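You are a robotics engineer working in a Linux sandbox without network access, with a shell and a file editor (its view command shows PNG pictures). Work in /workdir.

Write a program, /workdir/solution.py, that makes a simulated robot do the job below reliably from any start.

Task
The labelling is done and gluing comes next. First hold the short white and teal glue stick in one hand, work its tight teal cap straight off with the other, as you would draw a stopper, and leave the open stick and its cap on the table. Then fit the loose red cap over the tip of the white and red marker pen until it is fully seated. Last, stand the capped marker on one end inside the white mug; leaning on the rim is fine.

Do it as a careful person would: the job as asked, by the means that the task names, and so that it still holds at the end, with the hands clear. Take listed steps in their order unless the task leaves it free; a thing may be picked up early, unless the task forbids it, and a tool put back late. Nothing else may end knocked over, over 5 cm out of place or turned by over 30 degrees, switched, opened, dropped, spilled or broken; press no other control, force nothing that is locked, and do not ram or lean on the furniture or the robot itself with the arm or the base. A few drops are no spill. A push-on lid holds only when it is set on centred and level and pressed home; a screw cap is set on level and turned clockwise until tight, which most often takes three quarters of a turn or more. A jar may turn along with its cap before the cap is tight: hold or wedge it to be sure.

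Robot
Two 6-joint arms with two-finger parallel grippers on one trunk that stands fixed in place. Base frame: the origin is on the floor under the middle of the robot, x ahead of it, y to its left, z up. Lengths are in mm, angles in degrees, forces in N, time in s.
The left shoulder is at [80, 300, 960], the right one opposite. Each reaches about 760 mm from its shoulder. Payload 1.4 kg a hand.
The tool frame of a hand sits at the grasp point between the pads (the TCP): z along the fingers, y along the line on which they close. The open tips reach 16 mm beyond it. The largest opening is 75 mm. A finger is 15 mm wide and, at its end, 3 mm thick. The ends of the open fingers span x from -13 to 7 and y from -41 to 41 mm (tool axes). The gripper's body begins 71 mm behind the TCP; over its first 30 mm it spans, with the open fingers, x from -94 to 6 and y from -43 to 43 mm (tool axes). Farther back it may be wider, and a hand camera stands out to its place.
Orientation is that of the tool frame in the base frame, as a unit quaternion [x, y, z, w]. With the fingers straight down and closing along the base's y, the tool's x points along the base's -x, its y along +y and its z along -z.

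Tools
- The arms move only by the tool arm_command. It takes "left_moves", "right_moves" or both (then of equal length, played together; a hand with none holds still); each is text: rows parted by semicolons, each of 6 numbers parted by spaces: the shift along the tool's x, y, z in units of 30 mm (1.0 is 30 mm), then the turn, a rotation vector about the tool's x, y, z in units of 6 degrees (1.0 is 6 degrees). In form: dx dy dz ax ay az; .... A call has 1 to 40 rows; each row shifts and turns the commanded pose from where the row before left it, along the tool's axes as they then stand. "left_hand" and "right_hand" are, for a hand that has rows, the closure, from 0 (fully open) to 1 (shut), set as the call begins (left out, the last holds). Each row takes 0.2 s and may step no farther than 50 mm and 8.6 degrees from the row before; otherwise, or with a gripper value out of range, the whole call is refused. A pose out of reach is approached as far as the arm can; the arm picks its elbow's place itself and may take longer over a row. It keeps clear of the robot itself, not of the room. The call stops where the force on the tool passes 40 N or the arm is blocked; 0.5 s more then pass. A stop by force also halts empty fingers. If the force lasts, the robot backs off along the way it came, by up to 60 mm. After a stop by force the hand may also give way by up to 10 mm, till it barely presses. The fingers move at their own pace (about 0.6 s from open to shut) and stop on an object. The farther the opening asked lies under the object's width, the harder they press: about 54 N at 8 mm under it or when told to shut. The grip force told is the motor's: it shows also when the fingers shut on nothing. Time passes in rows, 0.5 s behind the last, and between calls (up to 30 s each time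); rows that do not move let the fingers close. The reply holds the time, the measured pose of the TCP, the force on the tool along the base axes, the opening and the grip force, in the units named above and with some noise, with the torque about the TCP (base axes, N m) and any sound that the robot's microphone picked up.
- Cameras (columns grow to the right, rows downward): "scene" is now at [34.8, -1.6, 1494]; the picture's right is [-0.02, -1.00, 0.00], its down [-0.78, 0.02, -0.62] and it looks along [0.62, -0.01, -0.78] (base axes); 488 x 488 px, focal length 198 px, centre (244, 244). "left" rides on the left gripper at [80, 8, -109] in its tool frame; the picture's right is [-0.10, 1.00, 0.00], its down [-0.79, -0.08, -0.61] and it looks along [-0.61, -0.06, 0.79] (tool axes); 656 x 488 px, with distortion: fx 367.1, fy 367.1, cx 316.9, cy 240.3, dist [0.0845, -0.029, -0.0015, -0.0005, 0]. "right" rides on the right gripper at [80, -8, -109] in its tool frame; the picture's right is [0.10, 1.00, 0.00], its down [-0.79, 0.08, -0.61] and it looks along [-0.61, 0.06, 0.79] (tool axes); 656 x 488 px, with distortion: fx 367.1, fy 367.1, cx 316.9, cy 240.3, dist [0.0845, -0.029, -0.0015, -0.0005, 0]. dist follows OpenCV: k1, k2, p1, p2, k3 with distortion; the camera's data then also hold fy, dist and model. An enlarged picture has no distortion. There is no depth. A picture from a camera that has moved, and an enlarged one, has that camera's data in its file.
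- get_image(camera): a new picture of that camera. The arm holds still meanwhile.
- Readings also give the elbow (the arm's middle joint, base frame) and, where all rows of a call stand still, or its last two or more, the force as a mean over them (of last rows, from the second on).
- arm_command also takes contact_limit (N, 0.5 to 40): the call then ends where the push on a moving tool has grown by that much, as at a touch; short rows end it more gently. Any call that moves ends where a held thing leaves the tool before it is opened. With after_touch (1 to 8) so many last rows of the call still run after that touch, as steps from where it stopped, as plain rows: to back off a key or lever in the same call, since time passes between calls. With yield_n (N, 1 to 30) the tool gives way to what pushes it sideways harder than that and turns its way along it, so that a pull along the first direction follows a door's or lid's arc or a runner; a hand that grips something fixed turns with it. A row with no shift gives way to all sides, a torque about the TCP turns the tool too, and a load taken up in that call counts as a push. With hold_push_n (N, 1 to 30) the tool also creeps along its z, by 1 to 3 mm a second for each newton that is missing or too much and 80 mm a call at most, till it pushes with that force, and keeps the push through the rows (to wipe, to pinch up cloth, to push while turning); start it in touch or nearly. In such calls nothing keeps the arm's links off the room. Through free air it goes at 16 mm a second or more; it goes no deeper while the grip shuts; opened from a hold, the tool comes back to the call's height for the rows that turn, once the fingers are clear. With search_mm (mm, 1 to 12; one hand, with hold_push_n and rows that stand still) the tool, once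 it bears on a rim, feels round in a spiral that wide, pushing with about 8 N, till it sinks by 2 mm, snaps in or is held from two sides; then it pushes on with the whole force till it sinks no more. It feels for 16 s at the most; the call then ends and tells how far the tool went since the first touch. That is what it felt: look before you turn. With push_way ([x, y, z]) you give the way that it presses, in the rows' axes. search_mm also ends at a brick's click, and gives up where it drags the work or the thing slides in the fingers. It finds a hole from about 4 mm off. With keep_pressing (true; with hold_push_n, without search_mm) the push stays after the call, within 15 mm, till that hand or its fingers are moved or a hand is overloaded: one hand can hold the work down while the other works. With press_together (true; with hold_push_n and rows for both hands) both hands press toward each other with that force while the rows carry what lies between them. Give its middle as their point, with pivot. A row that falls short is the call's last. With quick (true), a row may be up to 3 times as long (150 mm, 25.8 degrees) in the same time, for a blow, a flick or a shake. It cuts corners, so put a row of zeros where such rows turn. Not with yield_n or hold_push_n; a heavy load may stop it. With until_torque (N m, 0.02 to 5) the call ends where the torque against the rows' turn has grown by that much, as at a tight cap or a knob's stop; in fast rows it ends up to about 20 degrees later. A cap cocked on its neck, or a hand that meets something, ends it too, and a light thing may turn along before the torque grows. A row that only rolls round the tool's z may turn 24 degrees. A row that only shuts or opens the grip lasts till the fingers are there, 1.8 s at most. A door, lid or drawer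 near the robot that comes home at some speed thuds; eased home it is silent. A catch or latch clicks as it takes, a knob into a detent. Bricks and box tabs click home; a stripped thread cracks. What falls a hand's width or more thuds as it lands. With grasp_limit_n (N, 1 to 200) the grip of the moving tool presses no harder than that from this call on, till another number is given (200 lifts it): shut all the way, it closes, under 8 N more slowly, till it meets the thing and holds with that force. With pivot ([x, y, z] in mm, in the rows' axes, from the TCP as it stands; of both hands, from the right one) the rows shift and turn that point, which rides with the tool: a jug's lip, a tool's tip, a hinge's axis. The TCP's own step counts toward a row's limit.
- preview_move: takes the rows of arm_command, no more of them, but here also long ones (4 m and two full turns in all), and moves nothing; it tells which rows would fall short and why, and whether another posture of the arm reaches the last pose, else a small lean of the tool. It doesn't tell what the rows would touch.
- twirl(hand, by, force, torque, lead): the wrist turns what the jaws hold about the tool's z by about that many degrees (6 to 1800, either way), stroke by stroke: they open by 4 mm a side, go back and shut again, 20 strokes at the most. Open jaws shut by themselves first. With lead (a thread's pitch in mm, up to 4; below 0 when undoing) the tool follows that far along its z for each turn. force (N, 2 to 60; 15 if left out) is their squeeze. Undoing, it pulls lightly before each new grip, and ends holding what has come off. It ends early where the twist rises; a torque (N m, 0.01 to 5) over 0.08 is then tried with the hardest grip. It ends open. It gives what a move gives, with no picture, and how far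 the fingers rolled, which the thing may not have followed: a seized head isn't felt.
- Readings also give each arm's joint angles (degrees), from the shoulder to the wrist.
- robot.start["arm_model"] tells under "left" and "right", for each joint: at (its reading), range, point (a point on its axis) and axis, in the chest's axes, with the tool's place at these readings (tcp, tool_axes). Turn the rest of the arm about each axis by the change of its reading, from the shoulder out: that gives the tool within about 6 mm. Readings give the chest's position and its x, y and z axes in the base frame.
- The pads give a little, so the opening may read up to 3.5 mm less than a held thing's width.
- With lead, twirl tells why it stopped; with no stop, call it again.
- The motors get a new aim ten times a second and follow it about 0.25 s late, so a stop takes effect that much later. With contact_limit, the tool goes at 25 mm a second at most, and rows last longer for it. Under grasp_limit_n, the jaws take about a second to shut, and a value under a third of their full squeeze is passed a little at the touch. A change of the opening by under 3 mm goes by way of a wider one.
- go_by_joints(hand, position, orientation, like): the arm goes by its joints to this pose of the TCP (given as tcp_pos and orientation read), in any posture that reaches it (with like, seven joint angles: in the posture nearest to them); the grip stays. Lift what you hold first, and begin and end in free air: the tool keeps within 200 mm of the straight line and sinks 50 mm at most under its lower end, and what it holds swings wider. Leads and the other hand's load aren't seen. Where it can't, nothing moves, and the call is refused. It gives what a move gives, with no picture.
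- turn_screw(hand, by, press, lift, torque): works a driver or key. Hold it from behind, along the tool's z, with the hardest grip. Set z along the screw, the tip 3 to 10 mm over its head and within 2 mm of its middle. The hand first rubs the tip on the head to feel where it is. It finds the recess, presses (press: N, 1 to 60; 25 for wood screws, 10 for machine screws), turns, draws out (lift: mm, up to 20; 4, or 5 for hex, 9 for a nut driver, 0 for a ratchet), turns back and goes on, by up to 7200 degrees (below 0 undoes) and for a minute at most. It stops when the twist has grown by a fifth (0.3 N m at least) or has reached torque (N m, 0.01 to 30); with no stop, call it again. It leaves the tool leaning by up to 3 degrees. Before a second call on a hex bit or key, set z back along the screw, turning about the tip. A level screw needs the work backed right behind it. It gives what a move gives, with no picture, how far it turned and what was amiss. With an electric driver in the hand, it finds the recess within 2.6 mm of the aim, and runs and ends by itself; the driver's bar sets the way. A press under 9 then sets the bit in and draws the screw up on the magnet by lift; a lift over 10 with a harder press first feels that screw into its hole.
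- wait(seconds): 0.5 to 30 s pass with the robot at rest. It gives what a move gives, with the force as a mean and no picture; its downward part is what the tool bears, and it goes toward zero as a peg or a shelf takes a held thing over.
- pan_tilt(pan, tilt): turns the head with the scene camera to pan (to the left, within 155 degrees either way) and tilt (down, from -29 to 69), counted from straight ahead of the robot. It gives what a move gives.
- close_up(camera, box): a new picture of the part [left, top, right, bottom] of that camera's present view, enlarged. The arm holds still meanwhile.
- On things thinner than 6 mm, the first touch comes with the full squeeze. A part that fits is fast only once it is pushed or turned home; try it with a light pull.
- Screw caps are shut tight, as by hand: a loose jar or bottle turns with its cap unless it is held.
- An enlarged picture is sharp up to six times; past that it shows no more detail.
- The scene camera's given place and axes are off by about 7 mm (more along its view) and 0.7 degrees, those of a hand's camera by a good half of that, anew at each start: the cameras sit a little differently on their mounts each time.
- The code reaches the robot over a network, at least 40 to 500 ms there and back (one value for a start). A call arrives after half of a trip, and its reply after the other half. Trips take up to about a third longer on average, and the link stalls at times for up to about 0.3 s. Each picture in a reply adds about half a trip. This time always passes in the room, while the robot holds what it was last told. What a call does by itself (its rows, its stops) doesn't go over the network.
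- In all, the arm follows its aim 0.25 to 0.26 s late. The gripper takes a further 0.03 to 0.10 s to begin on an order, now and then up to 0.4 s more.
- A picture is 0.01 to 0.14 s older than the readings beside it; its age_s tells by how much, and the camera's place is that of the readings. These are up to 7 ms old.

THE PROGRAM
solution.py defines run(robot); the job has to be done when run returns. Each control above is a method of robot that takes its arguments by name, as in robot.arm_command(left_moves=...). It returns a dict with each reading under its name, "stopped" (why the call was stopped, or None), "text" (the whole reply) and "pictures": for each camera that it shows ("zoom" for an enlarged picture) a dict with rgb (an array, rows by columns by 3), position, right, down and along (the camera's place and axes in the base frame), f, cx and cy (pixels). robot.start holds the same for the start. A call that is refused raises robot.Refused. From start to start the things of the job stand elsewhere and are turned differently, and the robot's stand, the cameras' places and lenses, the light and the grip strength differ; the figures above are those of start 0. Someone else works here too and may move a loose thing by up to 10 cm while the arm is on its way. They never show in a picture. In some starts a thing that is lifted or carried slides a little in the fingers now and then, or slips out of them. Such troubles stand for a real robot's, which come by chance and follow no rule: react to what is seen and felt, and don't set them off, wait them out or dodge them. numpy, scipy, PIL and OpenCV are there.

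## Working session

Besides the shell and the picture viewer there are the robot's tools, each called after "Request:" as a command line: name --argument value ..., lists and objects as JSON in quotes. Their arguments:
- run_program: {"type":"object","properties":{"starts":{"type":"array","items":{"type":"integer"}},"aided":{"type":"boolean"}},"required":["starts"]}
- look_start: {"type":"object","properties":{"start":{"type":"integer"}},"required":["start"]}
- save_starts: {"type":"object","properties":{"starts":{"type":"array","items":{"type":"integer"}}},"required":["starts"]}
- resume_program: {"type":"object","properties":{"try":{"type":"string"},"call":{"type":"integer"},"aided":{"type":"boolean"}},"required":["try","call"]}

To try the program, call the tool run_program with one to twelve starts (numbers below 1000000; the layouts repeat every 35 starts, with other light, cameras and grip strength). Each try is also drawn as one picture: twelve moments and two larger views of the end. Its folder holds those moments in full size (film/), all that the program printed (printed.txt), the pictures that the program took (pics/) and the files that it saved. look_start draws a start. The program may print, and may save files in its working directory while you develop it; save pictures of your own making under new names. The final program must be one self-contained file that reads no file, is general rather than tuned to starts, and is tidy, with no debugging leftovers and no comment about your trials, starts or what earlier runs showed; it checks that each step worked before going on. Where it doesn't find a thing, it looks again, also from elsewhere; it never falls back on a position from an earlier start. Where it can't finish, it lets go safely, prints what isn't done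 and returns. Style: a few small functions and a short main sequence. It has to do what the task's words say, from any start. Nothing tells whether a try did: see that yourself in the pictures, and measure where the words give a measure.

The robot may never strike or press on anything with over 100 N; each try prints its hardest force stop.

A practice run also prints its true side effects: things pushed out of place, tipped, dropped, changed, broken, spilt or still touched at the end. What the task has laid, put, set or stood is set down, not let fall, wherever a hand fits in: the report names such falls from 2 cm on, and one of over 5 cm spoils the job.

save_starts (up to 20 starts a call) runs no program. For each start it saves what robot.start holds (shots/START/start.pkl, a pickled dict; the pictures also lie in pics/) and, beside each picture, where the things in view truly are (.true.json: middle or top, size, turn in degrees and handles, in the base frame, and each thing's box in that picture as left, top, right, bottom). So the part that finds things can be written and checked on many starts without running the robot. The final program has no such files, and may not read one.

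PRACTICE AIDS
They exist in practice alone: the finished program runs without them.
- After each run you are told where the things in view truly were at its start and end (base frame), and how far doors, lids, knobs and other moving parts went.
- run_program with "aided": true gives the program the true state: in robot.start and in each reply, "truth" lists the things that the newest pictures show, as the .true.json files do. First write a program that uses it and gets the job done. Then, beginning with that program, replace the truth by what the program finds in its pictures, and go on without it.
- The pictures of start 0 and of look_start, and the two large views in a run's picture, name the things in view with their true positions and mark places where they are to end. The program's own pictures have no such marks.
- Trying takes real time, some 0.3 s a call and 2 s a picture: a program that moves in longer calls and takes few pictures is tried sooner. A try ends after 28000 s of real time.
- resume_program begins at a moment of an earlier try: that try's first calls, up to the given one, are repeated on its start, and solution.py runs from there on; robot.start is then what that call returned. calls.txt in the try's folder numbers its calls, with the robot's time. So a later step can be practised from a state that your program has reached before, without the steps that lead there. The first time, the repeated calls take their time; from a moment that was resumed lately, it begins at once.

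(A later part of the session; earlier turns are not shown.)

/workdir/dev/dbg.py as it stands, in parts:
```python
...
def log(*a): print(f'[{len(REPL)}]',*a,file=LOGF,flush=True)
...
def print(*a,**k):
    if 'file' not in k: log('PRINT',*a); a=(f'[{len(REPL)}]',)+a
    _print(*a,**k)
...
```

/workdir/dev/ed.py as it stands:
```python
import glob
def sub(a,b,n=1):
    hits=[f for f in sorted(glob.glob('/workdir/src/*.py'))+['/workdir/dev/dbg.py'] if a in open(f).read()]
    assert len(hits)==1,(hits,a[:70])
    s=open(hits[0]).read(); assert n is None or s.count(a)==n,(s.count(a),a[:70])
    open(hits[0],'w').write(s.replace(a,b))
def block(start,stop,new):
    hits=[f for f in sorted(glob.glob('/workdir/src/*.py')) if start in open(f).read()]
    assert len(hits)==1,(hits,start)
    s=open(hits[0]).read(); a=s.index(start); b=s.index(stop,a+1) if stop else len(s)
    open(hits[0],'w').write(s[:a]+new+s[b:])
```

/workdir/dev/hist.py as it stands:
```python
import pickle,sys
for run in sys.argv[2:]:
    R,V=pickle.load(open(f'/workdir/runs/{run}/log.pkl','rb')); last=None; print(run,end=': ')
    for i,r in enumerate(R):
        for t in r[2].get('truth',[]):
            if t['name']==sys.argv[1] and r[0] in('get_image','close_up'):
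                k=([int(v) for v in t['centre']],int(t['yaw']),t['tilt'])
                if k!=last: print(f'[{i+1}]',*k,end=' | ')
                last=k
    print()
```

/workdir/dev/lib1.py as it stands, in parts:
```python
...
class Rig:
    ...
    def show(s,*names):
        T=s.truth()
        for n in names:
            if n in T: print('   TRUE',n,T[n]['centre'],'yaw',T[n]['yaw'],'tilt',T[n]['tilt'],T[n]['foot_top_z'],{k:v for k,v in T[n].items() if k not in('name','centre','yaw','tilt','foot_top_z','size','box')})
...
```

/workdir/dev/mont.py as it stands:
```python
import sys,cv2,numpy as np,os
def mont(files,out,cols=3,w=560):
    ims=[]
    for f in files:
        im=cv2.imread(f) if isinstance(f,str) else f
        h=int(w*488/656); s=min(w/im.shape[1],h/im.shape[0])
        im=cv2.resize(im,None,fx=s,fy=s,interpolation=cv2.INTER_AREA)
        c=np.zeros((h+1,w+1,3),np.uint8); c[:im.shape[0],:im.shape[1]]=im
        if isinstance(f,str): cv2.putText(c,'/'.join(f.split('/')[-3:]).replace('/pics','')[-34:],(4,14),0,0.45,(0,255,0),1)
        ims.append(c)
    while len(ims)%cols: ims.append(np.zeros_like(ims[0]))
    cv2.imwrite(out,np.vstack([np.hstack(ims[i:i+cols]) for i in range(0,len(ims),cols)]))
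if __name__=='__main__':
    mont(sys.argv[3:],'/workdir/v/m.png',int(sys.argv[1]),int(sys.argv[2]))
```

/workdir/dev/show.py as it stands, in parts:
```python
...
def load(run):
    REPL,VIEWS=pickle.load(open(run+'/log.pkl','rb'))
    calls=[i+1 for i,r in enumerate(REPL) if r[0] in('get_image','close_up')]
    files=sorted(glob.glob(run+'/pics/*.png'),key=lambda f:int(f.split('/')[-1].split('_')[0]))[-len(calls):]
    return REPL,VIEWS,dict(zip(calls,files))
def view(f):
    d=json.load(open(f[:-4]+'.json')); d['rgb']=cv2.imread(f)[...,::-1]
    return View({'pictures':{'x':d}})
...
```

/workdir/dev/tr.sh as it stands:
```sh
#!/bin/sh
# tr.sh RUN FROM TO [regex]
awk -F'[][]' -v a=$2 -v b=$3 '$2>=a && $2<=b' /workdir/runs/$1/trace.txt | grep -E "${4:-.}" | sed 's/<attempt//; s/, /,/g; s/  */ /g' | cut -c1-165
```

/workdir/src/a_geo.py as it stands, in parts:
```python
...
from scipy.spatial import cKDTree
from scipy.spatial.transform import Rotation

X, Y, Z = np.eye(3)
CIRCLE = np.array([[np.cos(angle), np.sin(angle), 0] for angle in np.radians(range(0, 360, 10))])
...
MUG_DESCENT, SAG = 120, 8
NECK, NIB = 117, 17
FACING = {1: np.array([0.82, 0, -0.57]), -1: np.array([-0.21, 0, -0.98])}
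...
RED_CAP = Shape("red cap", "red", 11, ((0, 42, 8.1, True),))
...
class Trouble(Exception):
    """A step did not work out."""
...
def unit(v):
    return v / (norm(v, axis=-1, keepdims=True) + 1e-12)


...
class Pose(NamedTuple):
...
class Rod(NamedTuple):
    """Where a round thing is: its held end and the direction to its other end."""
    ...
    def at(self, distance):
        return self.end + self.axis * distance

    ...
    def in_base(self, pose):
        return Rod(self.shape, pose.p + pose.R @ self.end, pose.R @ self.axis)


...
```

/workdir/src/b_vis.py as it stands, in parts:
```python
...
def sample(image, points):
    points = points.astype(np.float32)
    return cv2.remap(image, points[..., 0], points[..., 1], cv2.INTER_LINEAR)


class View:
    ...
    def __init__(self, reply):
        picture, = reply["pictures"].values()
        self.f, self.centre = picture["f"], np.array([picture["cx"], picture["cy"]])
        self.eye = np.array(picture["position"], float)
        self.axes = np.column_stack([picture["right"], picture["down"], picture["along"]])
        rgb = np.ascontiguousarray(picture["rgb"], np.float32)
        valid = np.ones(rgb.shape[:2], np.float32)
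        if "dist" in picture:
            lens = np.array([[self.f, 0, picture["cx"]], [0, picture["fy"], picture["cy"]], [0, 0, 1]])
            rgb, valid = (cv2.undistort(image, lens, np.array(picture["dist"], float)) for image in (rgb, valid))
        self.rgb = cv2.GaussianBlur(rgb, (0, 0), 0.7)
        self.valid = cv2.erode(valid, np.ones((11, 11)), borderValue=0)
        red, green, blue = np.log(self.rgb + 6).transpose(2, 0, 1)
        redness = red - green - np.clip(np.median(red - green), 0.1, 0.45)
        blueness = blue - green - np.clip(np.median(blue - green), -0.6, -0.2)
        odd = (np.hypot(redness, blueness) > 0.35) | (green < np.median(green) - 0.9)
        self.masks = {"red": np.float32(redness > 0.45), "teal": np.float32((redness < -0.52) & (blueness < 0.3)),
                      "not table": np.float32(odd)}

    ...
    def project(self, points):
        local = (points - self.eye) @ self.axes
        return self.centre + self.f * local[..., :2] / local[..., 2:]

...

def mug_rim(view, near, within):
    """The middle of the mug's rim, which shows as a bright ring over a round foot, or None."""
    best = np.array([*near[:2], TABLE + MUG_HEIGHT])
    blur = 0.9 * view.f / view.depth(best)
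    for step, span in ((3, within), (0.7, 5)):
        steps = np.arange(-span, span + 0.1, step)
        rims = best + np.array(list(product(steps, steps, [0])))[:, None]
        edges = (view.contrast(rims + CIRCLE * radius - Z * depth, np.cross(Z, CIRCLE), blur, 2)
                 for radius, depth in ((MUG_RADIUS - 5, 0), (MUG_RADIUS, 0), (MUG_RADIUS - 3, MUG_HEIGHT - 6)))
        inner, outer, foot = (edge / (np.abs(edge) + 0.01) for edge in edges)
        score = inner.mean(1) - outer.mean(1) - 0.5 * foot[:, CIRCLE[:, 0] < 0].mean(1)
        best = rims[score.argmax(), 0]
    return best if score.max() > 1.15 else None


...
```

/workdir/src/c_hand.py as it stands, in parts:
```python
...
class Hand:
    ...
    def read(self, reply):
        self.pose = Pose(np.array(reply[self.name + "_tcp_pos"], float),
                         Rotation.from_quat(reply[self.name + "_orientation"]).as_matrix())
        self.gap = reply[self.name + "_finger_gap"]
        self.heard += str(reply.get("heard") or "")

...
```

```bash
cd /workdir && dev/tr.sh 018_start9 203 213; dev/tr.sh 018_start24 208 218 'LOAD|EXTRA|PRINT'; dev/tr.sh 018_start7 270 284 'LOAD|EXTRA|PRINT'; dev/tr.sh 018_start31 165 220 'LOAD|EXTRA|PRINT|MISFIT|STRAIN'; dev/tr.sh 018_start31 218 220;  PYTHONPATH=$PYTHONPATH:dev python dev/show.py runs/018_start0 256 257 runs/018_start9 212 213 runs/018_start24 217 218 runs/018_start7 283 284 runs/018_start31 -2 runs/018_start16 -2
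```

```text
[203] mv r travel<cap_marker at [475.0,-154.0,874.5] lead [-2.9,1.4,-4.6] [0.1,0.9,-0.4] F [0.7,0.0,1.8] gap 15.9 marg 19
[203] mv l travel<cap_marker at [463.0,85.5,868.9] lead [0.0,-0.2,-4.3] [0.2,-0.0,0.1] F [0.3,0.5,3.8] gap 15.6 marg 18
[205] fit marker share 0.70 OK end [470.57 109.29 863.48] axis [0.011,-0.999,0.031]
[205] LOAD left marker [-25.2 -0.11 -4.69] [ 0.85 -0.02 0.52] gap 15.6 held mid [471.31 42.32 865.54]
[207] fit red cap share 0.83 OK end [ 473.04 -166.43 864.27] axis [-0.005,1.0,-0.016]
[207] LOAD right red cap [-15.79 0.29 3.03] [ 0.87 -0.01 0.49] gap 15.9 held mid [ 472.94 -145.43 863.93]
[208] mv l cap_marker at [463.5,25.5,870.7] lead [1.4,-1.9,-2.6] [0.1,-0.1,0.1] F [-3.2,1.3,3.4] gap 15.6 marg 15
[209] mv l circle<cap_marker at [463.8,23.7,867.9] lead [1.1,-0.1,0.2] [-0.1,-0.3,0.1] F [0.2,0.0,0.0] gap 15.6 marg 15
[210] mv r circle<cap_marker at [471.0,-154.1,866.6] lead [1.1,1.5,3.3] [0.1,-0.3,-0.2] F [-0.5,-1.0,0.0] gap 15.9 marg 19
[213] fit red cap share 0.82 OK end [ 468.92 -166.63 856.99] axis [-0.002,0.999,-0.045]
[213] fit marker share 0.09 REJECT end [471.44 33.57 863.67] axis [-0.012,-1.0,-0.005]
[213] PRINT Trouble: the marker's tip and its cap are not both in sight
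[218] PRINT Trouble: the marker's tip and its cap are not both in sight
[284] PRINT Trouble: the marker's tip and its cap are not both in sight
[165] MISFIT (array([-1.5 , 0.09, 9.8 ]),array([ 7.14, 0.01,-2.8 ]),np.float64(55.24331179744937))
[170] MISFIT (array([-0.43, 0.06,-0.41]),array([-0.15,-0. , 0.09]),np.float64(26.47962002392207))
[175] MISFIT (array([-0.17, 0.22,-1.96]),array([-0.58, 0.06,-0.36]),np.float64(24.428065421630716))
[192] MISFIT (array([ 3.89,-0.13,-1.97]),array([ 6.78,-1.15, 6.9 ]),np.float64(-17.332001593223715))
[220] EXTRA {'stopped': 'stopped in row 3 (right hand): the arm was blocked; the commanded pose is now the measured one','stops so far': 1,'stopped in row 3 (right h
[220] PRINT Trouble: a move ended early: stopped in row 3 (right hand): the arm was blocked; the commanded pose is now the measured one
[218] mv l strain<cap_marker at [447.5,28.3,864.9] lead [-58.8,-84.9,47.6] [-9.7,-4.0,-22.4] F [-6.5,31.4,5.1] gap 15.8 marg 13
[218] mv r strain<cap_marker at [449.6,-76.6,867.3] lead [-44.6,75.9,59.8] [17.2,-1.7,11.8] F [0.8,-28.5,-4.3] gap 16.2 marg 11
[219] mv l strain<cap_marker at [448.9,28.2,865.3] lead [-63.0,-87.7,48.7] [-10.1,-3.8,-23.5] F [-7.5,32.8,3.0] gap 15.8 marg 13
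[219] mv r strain<cap_marker at [450.4,-75.8,867.7] lead [-47.8,78.1,61.5] [17.8,-1.7,12.4] F [5.4,-31.9,-5.1] gap 16.2 marg 11
[220] EXTRA {'stopped': 'stopped in row 3 (right hand): the arm was blocked; the commanded pose is now the measured one','stops so far': 1,'stopped in row 3 (right h
[220] mv l strain<cap_marker at [448.4,37.1,853.3] lead [-66.4,-99.4,61.9] [-13.2,-5.0,-26.8] F [-2.4,2.0,1.4] gap 15.8 marg 13
[220] mv r strain<cap_marker at [450.6,-81.8,851.1] lead [-51.4,87.2,79.7] [22.6,-1.8,13.9] F [0.6,-2.1,1.4] gap 16.2 marg 11
[220] PRINT Trouble: a move ended early: stopped in row 3 (right hand): the arm was blocked; the commanded pose is now the measured one
```

View /workdir/v/m.png

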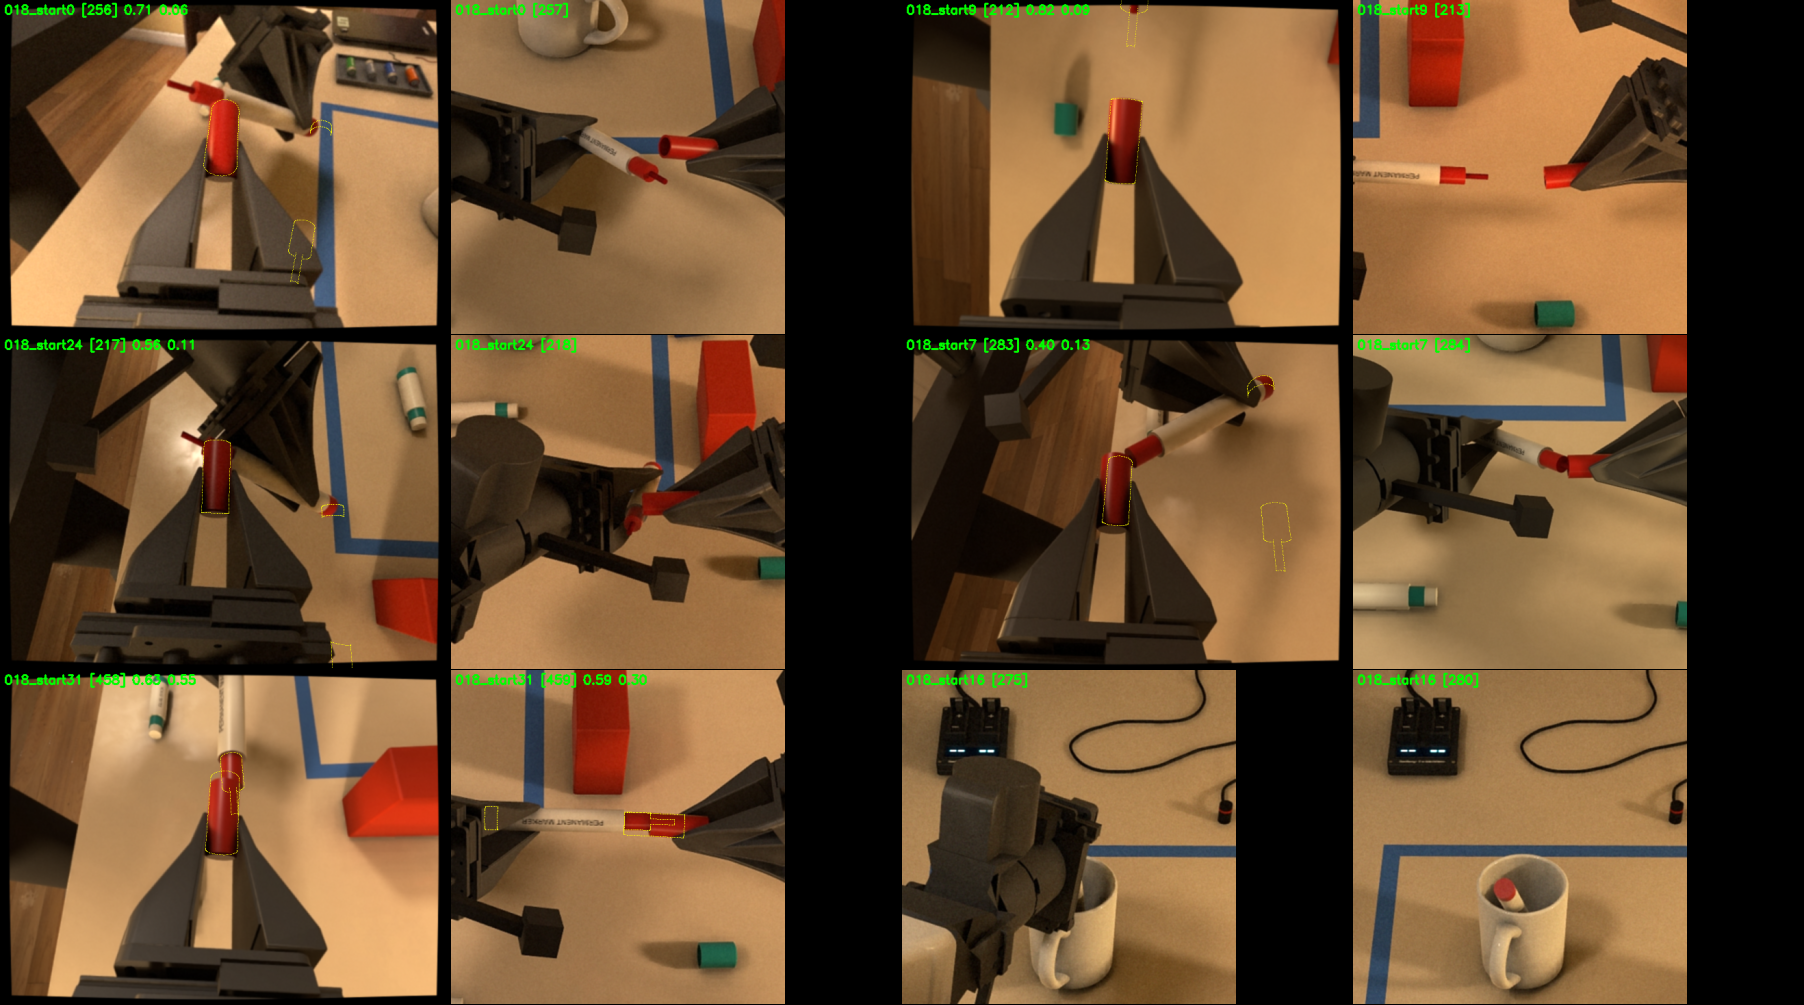

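```bash
cd /workdir && python dev/hist.py 'marker pen cap' 018_start9 018_start7 | cut -c1-700; dev/tr.sh 018_start9 138 160 'lay_down|lower|LOAD' | grep -v park | tail -9; dev/tr.sh 018_start7 113 122 'fit|MUG|PRINT'; for s in 0 7 16 24; do dev/tr.sh 018_start$s 150 290 'MISFIT|STRAIN|heard' | sed 's/array//g;s/np.float64//' | cut -c1-80; done; dev/tr.sh 018_start16 205 280 'LOAD|MUG|TRUE|fit|settle|stand_in_mug at' | grep -v 'park\|lower' | tail -32
```

```text
018_start9: [4] [560, 140, 771] -90 0 | [132] [560, 139, 771] -90 1 | [135] [560, 139, 829] -90 1 | [138] [443, 386, 916] 9 63 | [144] [409, -24, 798] -121 29 | [159] [415, -34, 759] -141 90 | [176] [412, -37, 759] -139 90 | [179] [421, -38, 787] -137 88 | [182] [439, -380, 906] -169 80 | [186] [439, -381, 906] -169 80 | [194] [439, -381, 907] -169 80 | [205] [472, -146, 864] -176 83 | [207] [472, -146, 863] -176 83 | [212] [468, -146, 855] -176 83 | [221] [469, -165, 862] -176 83 | [228] [468, -165, 856] -176 83 | [236] [470, -146, 864] -176 85 | [243] [468, -146, 856] -177 85 | [252] [470, -165, 864] -177 85 | [259] [468, -165, 856] -177 85 | [268] [470, -145, 863] -177 86 | [275] [468, -1
018_start7: [4] [610, 40, 771] -90 0 | [140] [609, 38, 771] -90 2 | [143] [604, 41, 812] -90 3 | [146] [442, 383, 914] 11 63 | [152] [445, -62, 809] -112 15 | [169] [441, -57, 771] -113 0 | [184] [441, -57, 771] -113 1 | [187] [436, -60, 819] -113 2 | [190] [449, -376, 910] 148 60 | [199] [449, -377, 910] 148 60 | [204] [450, -377, 910] 148 60 | [209] [450, -377, 910] 147 60 | [217] [526, -175, 869] -157 98 | [224] [525, -175, 862] -156 98 | [225] [525, -174, 862] -156 98 | [229] [546, -124, 835] -167 94 | [234] [529, -127, 843] -165 95 | [239] [530, -127, 843] -165 94 | [240] [530, -127, 842] -165 94 | [256] [518, -99, 846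] -168 93 | [283] [477, -60, 889] -149 91 | [292] [508, -155, 888] 14
[146] mv l lower<lay_down<fetch at [405.3,-28.2,801.4] lead [-1.3,3.9,-8.5] [1.0,0.5,-0.1] F [-0.2,-1.3,1.2] gap 16.2 marg 27
[147] mv l lower<lay_down<fetch at [405.1,-28.0,797.6] lead [-1.1,3.7,-8.7] [1.0,0.5,-0.1] F [0.4,0.2,2.4] gap 16.2 marg 28
[148] mv l lower<lay_down<fetch at [404.3,-27.5,793.8] lead [-0.3,3.2,-8.9] [1.0,0.4,-0.1] F [-0.5,-0.2,1.6] gap 16.2 marg 28
[149] mv l lower<lay_down<fetch at [405.1,-28.1,789.5] lead [-1.1,3.8,-8.6] [1.0,0.5,-0.1] F [0.6,-0.1,0.3] gap 16.2 marg 29
[150] mv l lower<lay_down<fetch at [404.8,-27.7,786.2] lead [-0.8,3.4,-9.3] [1.0,0.5,-0.1] F [-0.2,-0.3,1.0] gap 16.2 marg 30
[151] mv l lower<lay_down<fetch at [404.8,-27.9,783.2] lead [-0.8,3.6,-10.3] [1.1,0.4,-0.1] F [-0.1,-0.2,3.0] gap 16.2 marg 30
[152] mv l lower<lay_down<fetch at [404.7,-27.9,782.8] lead [-0.7,3.6,-13.9] [1.0,0.5,-0.1] F [0.3,-1.5,5.9] gap 16.2 marg 31
[153] mv l lower<lay_down<fetch at [404.8,-27.9,783.4] lead [-0.8,3.6,-7.5] [1.0,0.5,-0.1] F [-1.6,1.0,2.1] gap 16.2 marg 30
[156] mv l lay_down<fetch<cap_marker at [401.3,-22.1,826.3] lead [2.7,-2.2,9.6] [-0.5,-0.9,0.2] F [-5.7,6.0,-1.7] gap 45.3 marg 19
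[115] MUG_RIM [761.2 6.2 845. ]
[115] fit red cap share 1.00 OK end [608.13 43.97 757.89] axis [0.994,0.105,-0.004]
[115] PRINT Trouble: no hand gets at the red cap
[174] EXTRA {'heard': 'thud'}
[192] MISFIT (([-15.29, 5.07, 29.3 ]),([18.16, 0.52,-0.27]),(59.112706629506484)
[197] MISFIT (([ -8.74, 1.68,-15.85]),([-4.01,-0.12, 0. ]),(28.02625518402611))
[202] MISFIT (([ 5.21,-0.16, 4.52]),([-3.11,-0.11, 0.62]),(21.531021464920745))
[207] MISFIT (([4.29,0.12,3.04]),([ 2.2 , 0.09,-0.89]),(20.907183237965004))
[212] MISFIT (([-0.85,-0.07, 1.18]),([-1.29, 0. ,-0.93]),(25.623171431075153))
[229] MISFIT (([ 4.14,-0.08,-1.09]),([ 1.5 ,-0.15, 6.32]),(-17.230102047120887))
[253] STRAIN True
[225] MISFIT (([ -7.4 , 7.05,-30.96]),([-3.19,-2.1 ,11.13]),(72.00228851376232))
[230] MISFIT (([-18.07, -3.36, 7.48]),([-0.16,-0.16, 0.95]),(21.737951760392342)
[235] MISFIT (([ 0.04, 0.18,-1.19]),([ 0.04,-0.05, 0.38]),(26.12171719887313))
[240] MISFIT (([ 0.16, 0.24,-1.53]),([-0.87, 0.03,-1.12]),(26.307420096244716))
[257] MISFIT (([ 1.25,-0.07, 1.4 ]),([-6.77, 0.04,-4.81]),(-16.910367616943706))
[280] STRAIN True
[188] MISFIT (([ -7.48, -0.32,-16.89]),([13.91,-0.09,-1.28]),(61.93694077111101)
[193] MISFIT (([ 2.32, 0.8 ,-3.75]),([ 0.19,-0. ,-0.02]),(22.837377151356407))
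[198] MISFIT (([ 0.34,-0.36, 1.52]),([ 0.15, 0.05,-0.24]),(22.47064520588459))
[215] MISFIT (([ 0.46,-0.71, 3.01]),([-5.22, 0.58,-1.65]),(-16.183007931636258))
[223] EXTRA {'heard': 'snap'}
[223] STRAIN True
[227] MISFIT (([ 0.23,-0.87, 4.04]),([-9.82, 0.12, 1.43]),(-16.482546098621686))
[167] MISFIT (([ 9.22,-0.04,10.72]),([ 8.88,-0.14, 2.04]),(60.75019621413957))
[172] MISFIT (([-2.64, 0.45,-3.41]),([ 0.52,-0.13, 0.94]),(23.85955454545443))
[177] MISFIT (([ 2.44,-0.27, 2.27]),([ 5.39, 0.52,-2.22]),(23.973002377175202))
[194] MISFIT (([ 2.23, 0.71,-3.39]),([-4.45,-1.61, 7.58]),(-15.613047807691157))
[214] STRAIN True
[215] TRUE marker pen cap [505.0,-93.0,836.0] yaw -177.0 tilt 95 [823.0,850.0] @ 215
[227] fit red cap share 0.83 OK end [ 507.21 -111.84 832.19] axis [0.037,0.98,0.195]
[227] fit marker share 0.38 OK end [512.5 16.79 861.4 ] axis [-0.011,-1.0,-0.025]
[227] fit red cap share 0.56 OK end [ 510.82 -105.48 841.83] axis [-0.019,0.989,0.147]
[227] fit marker share 0.29 OK end [507.32 35.89 843.92] axis [0.04,-0.999,0.033]
[227] TRUE marker pen [510.0,-42.0,841.0] yaw 5.0 tilt 93 [826.0,856.0] @ 227
[227] TRUE marker pen cap [508.0,-94.0,838.0] yaw -179.0 tilt 94 [824.0,851.0] @ 227
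[233] MUG_RIM [769.3 11.5 845. ]
[233] TRUE marker pen cap [448.0,284.0,888.0] yaw -151.0 tilt 100 [873.0,902.0] @ 233
[233] TRUE mug [744.0,5.0,797.0] yaw 162.0 tilt 0 [750.0,845.0] @ 233
[235] fit capped marker share 0.90 OK end [443.2 409.3 907.98] axis [0.071,-0.981,-0.181]
[235] LOAD left capped marker [-26.42 -0.21 1.56] [0.81 0. 0.58] gap 15.7 held mid [448.19 340.44 895.27]
[239] fit capped marker share 0.56 OK end [ 701.37 35.93 1009.25] axis [0.278,-0.095,-0.956]
[239] LOAD left capped marker [-27.81 -1.42 3.39] [0.83 0.02 0.56] gap 15.7 held mid [720.91 29.25 942.15]
[240] MUG_RIM [769.2 10.7 845. ]
[240] TRUE marker pen cap [739.0,34.0,878.0] yaw 161.0 tilt 163 [855.0,901.0] @ 240
[240] TRUE mug [744.0,5.0,797.0] yaw 162.0 tilt 0 [750.0,845.0] @ 240
[240] fit capped marker share 0.55 OK end [ 695.7 51.38 1005.48] axis [0.306,-0.055,-0.95]
[241] mv l nudge<settle<stand_in_mug at [693.8,17.0,990.0] lead [1.1,1.6,6.4] [-0.7,-0.2,0.4] F [-6.7,3.3,-0.3] gap 15.7 marg 39
[242] mv l nudge<settle<stand_in_mug at [693.1,17.8,986.5] lead [0.8,1.4,7.2] [-0.7,-0.3,0.4] F [-12.1,6.2,-1.5] gap 15.7 marg 39
[244] fit capped marker share 0.70 OK end [ 704.55 15.11 1012.49] axis [0.263,-0.123,-0.957]
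[244] LOAD left capped marker [-27.97 1.92 3.69] [ 0.83 -0.02 0.56] gap 15.7 held mid [723.01 6.45 945.32]
[245] MUG_RIM [769.2 11.4 845. ]
[245] TRUE marker pen cap [741.0,11.0,881.0] yaw 161.0 tilt 163 [858.0,904.0] @ 245
[245] TRUE mug [744.0,5.0,797.0] yaw 162.0 tilt 0 [750.0,845.0] @ 245
[245] fit capped marker share 0.56 OK end [ 697.99 28.61 1007.82] axis [0.305,-0.058,-0.951]
[275] MUG_RIM [769.2 10. 845. ]
[275] TRUE marker pen cap [776.0,-6.0,779.0] yaw 161.0 tilt 163 [756.0,802.0] @ 275
[275] TRUE mug [744.0,5.0,797.0] yaw 162.0 tilt 0 [750.0,845.0] @ 275
[280] MUG_RIM [769.2 12.1 845. ]
[280] TRUE marker pen cap [777.0,-4.0,779.0] yaw -180.0 tilt 148 [755.0,802.0] @ 278
[280] TRUE mug [744.0,5.0,797.0] yaw 162.0 tilt 0 [750.0,845.0] @ 280
```

```bash
cd /workdir && PYTHONPATH=$PYTHONPATH:dev python - <<'EOF'
from ed import *
sub('''def mug_rim(''','''def joint(view, cap):
    """How the marker's neck lies to the cap's mouth, from the width and middle of the red along the cap's line.

    Returns the direction that the picture measures in, the offset and kink that way, and the gap."""
    side = unit(np.cross(cap.at(cap.length) - view.eye, cap.axis))
    along, aside = np.arange(-45, 85, 0.5), np.arange(-45, 45, 0.1)
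    red = sample(view.redness, view.project(cap.at(cap.length + along[:, None, None]) + aside[:, None] * side)) > 0.4
    _, labels, boxes, _ = cv2.connectedComponentsWithStats(np.uint8(red))
    red &= ((boxes[:, 0] > 0) & (boxes[:, 0] + boxes[:, 2] < len(aside)) & (boxes[:, 4] > 1000))[labels]
    first, last = aside[red.argmax(1)], aside[::-1][red[:, ::-1].argmax(1)]
    width, middle = (last - first) * red.any(1), (first + last) / 2
    wide = np.flatnonzero(width > 0.89 * np.sort(width)[-10])
    rim = max(np.split(wide, np.flatnonzero(np.diff(wide) > 3) + 1), key=len)
    if len(rim) < 10:
        raise Trouble("the red cap is not in sight")
    beyond = np.flatnonzero((width > 7) & (along > along[rim[-1]] + 2))
    neck = beyond[abs(width[beyond] - np.median(width[beyond])) < 1] if len(beyond) else rim[-1:]
    gap = along[neck[-1]] - along[rim[-1]] - (NECK - SHOULDER)
    lines = [siegelslopes(middle[rows], along[rows] - along[rim[-1]] - max(gap, 0))
             for rows in (rim[-44:-2], neck[-36:-2] if len(neck) > 10 else rim[-44:-2])]
    kink, offset = np.subtract(lines[1][:2], lines[0][:2])
    return side, offset, kink, gap


def mug_rim(''')
sub("        redness = red - green","        self.redness = redness = red - green")
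sub("from scipy.spatial.transform import Rotation\n","from scipy.spatial.transform import Rotation\nfrom scipy.stats import siegelslopes\n")
sub("NECK, NIB = 117, 17","SHOULDER, NECK, NIB = 98.4, 117, 17")
EOF
cat > dev/c8.py <<'EOF'
import sys; sys.argv=sys.argv[:1]; __name__='x'
exec(open('dev/show.py').read())
np.set_printoptions(precision=1,suppress=True,linewidth=200)
for s in (0,7,16,24,31,9):
    run=f'runs/018_start{s}'; REPL,VIEWS,F=load(run); n=0
    for c in F:
        if REPL[c-1][0]=='get_image' and REPL[c-1][1]['camera']=='right' and c+1 in F and n<(9 if s==31 else 6 if s!=9 else 1):
            r=REPL[c-2][2]; P=Pose(np.array(r['right_tcp_pos']),Rotation.from_quat(r['right_orientation']).as_matrix())
            a=np.array([.574,0,.819]) if s!=9 else np.array([.87,0,.5]); cap=Rod(RED_CAP,-11*a,a).in_base(P); out=[]; n+=1
            for k in (c,c+1):
                try: sd,o,kk,g=joint(view(F[k]),cap); out.append('off %5.1f kink %5.1f gap %5.1f'%(o,np.degrees(kk),g))
                except Exception as e: out.append(repr(e)[:30])
            print(s,c,*out,sep=' | ')
EOF
PYTHONPATH=$PYTHONPATH:dev python dev/c8.py
cat > dev/c9.py <<'EOF'
import pickle,sys,numpy as np
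for run in sys.argv[1:]:
    R,V=pickle.load(open(f'/workdir/runs/{run}/log.pkl','rb')); out=[]
    loads={int(l.split(']')[0][1:]):l for l in open(f'/workdir/runs/{run}/trace.txt') if 'LOAD' in l}
    for c,eye,axes,shape,end,axis,s in V:
        if c in loads:
            n={'marker':'marker pen','capped marker':'marker pen','red cap':'marker pen cap','glue cap':'glue stick cap'}.get(shape[0],'glue stick')
            t=[t for t in R[c-1][2].get('truth',[]) if t['name']==n]
            if t: out.append('%s%d:%.0f/%.0f(%.1f)'%(''.join(w[0] for w in shape[0].split()),c,abs(np.degrees(np.arcsin(axis[2]))),abs(90-t[0]['tilt']),s))
    print(run,*out[:22])
EOF
python dev/c9.py 017_start0 018_start0 018_start9 018_start7 018_start16
```

```text
0 | 191 | off -13.9 kink   3.4 gap  40.4 | off   0.0 kink   0.0 gap -18.6
0 | 196 | off   0.0 kink   0.0 gap -15.1 | off -26.9 kink -16.9 gap  24.4
0 | 201 | off   5.2 kink   0.0 gap   4.9 | off  -2.2 kink -16.5 gap  24.9
0 | 206 | off   3.8 kink   2.3 gap   1.4 | off  -5.3 kink -13.9 gap  23.4
0 | 211 | off  -0.7 kink   2.0 gap   2.4 | off -11.4 kink -15.9 gap  26.4
0 | 228 | off   2.7 kink  -3.5 gap  -8.1 | off  -0.2 kink -19.9 gap   0.4
7 | 224 | off   1.5 kink -13.5 gap  26.4 | off -25.3 kink -11.1 gap  61.4
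7 | 229 | off -18.2 kink  -0.7 gap  24.4 | off  -9.7 kink  -1.0 gap  21.4
7 | 234 | off   0.7 kink  -0.1 gap  20.4 | off  -0.5 kink   0.4 gap  26.4
7 | 239 | off  -0.3 kink   0.4 gap  21.4 | off  -1.1 kink  -0.2 gap  26.4
7 | 256 | off   3.8 kink  -4.5 gap  -4.6 | off   1.9 kink  -0.9 gap  -1.6
7 | 283 | off   0.0 kink   0.0 gap -11.6 | off  -0.1 kink  22.9 gap  -0.6
16 | 187 | off  -4.0 kink  -1.0 gap  50.4 | off -17.2 kink   9.4 gap  58.4
16 | 192 | off   3.0 kink   0.8 gap  19.9 | off  -0.2 kink   0.3 gap  20.9
16 | 197 | off   0.3 kink   0.7 gap  24.4 | off   1.3 kink   0.7 gap  19.9
16 | 214 | off   0.0 kink   0.0 gap -18.6 | off   0.0 kink   0.0 gap -18.6
16 | 226 | off   0.0 kink   0.0 gap -18.6 | off   0.0 kink   0.0 gap -18.6
24 | 166 | off   7.2 kink  -4.3 gap  59.4 | off  17.7 kink   6.4 gap  55.9
24 | 171 | off  -1.9 kink  -0.1 gap  21.4 | off  -1.7 kink   3.5 gap  21.4
24 | 176 | off   1.4 kink   1.0 gap  24.4 | off   3.3 kink   4.7 gap  20.9
24 | 193 | off   2.4 kink  -5.7 gap  -3.6 | off   1.2 kink  -3.1 gap  -1.6
24 | 217 | off   0.0 kink   0.0 gap -18.6 | off  -9.6 kink  -9.7 gap  -9.1
24 | 233 | off   0.0 kink   0.0 gap -18.6 | off   0.0 kink   0.0 gap -18.6
31 | 164 | off  -2.0 kink   0.4 gap  60.4 | off   4.5 kink   6.7 gap  52.4
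31 | 169 | off  -0.1 kink   0.6 gap  27.9 | off  -0.3 kink  -0.1 gap  25.4
31 | 174 | off   0.0 kink   0.7 gap  24.9 | off  -1.0 kink   0.4 gap  23.4
31 | 191 | off   3.4 kink  -4.4 gap  -1.1 | off   1.9 kink  -2.5 gap  -1.1
31 | 235 | off  -8.6 kink   0.7 gap  59.9 | off   6.2 kink   5.1 gap  46.4
31 | 240 | off  -0.4 kink  -0.7 gap  31.4 | off  -2.2 kink   0.7 gap  30.9
31 | 245 | off  -0.5 kink   0.3 gap  30.4 | off   1.9 kink   1.2 gap  24.4
31 | 262 | off   3.3 kink  -4.6 gap  -1.1 | off   1.3 kink  -1.9 gap  -1.1
31 | 309 | off -10.2 kink   3.1 gap  59.9 | off   7.7 kink   7.4 gap  42.4
9 | 212 | off   0.0 kink   0.0 gap -18.6 | off   7.7 kink   9.0 gap  56.4
017_start0 gs31:1/0(0.8) gs34:2/2(0.9) gs39:1/1(0.7) gs53:2/1(0.6) ogs75:9/7(0.6) ogs79:1/5(0.8) gc97:3/3(0.9) gc101:1/1(0.9) rc136:90/90(0.8) rc139:87/88(0.8) m161:2/0(0.7) m164:5/4(0.7) m169:14/18(0.8) rc171:57/57(0.8) m182:17/16(0.8) rc184:57/56(0.8) m195:15/15(0.9) rc197:57/55(0.8) m209:15/14(0.9) rc211:56/54(0.8)
018_start0 gs33:0/0(0.9) gs36:2/2(0.9) gs41:1/1(0.8) gs56:2/1(0.6) ogs76:6/3(0.8) ogs80:0/4(0.7) gc98:7/6(1.0) gc102:6/0(1.0) rc138:79/90(0.8) rc141:78/89(0.9) m176:0/0(0.9) m179:3/1(0.8) m184:0/1(0.8) rc186:11/14(0.8) m265:7/27(0.2) rc267:10/26(0.8) m277:7/27(0.2) rc279:1/17(0.8) m292:8/27(0.2) rc294:2/17(0.8)
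018_start9 gs32:1/1(0.9) gs35:2/4(0.9) gs40:0/2(0.7) gs56:2/2(0.6) ogs72:2/3(0.7) ogs76:0/1(0.8) gc95:6/8(1.0) gc99:1/2(1.0) rc132:68/89(0.8) rc135:70/89(0.9) rc140:53/27(0.8) rc144:86/61(0.8) rc176:8/0(0.9) rc179:6/2(0.9) m197:2/0(0.6) m200:2/1(0.7) m205:2/0(0.7) rc207:1/7(0.8) m221:2/2(0.6) rc223:1/7(0.8) m236:2/0(0.7) rc238:1/5(0.9)
018_start7 gs33:3/0(0.8) gs36:1/0(0.7) gs41:0/3(0.7) gs55:5/3(0.6) ogs73:4/5(0.8) ogs77:0/2(0.8) gc96:6/3(0.9) gc100:6/2(0.8) rc140:76/88(0.8) rc143:76/87(0.7) rc148:40/27(0.8) rc152:89/75(0.8) rc184:77/89(0.7) rc187:76/88(0.7) m209:11/1(0.4) m212:8/1(0.3) m217:0/5(0.7) rc219:12/8(0.7) m292:12/25(0.1) rc294:12/4(0.6) m307:15/25(0.2) rc309:0/16(0.7)
018_start16 gs31:1/0(0.9) gs34:1/2(0.9) gs39:1/1(0.8) gs53:9/2(0.6) ogs72:5/4(0.9) ogs76:0/1(0.8) gc94:6/7(1.0) gc98:0/0(0.9) rc131:88/89(0.8) rc134:77/88(0.8) m172:0/0(0.9) m175:9/10(0.9) m180:0/4(0.8) rc182:1/11(0.9) cm235:10/10(0.9) cm239:73/73(0.6) cm244:73/73(0.7)
```

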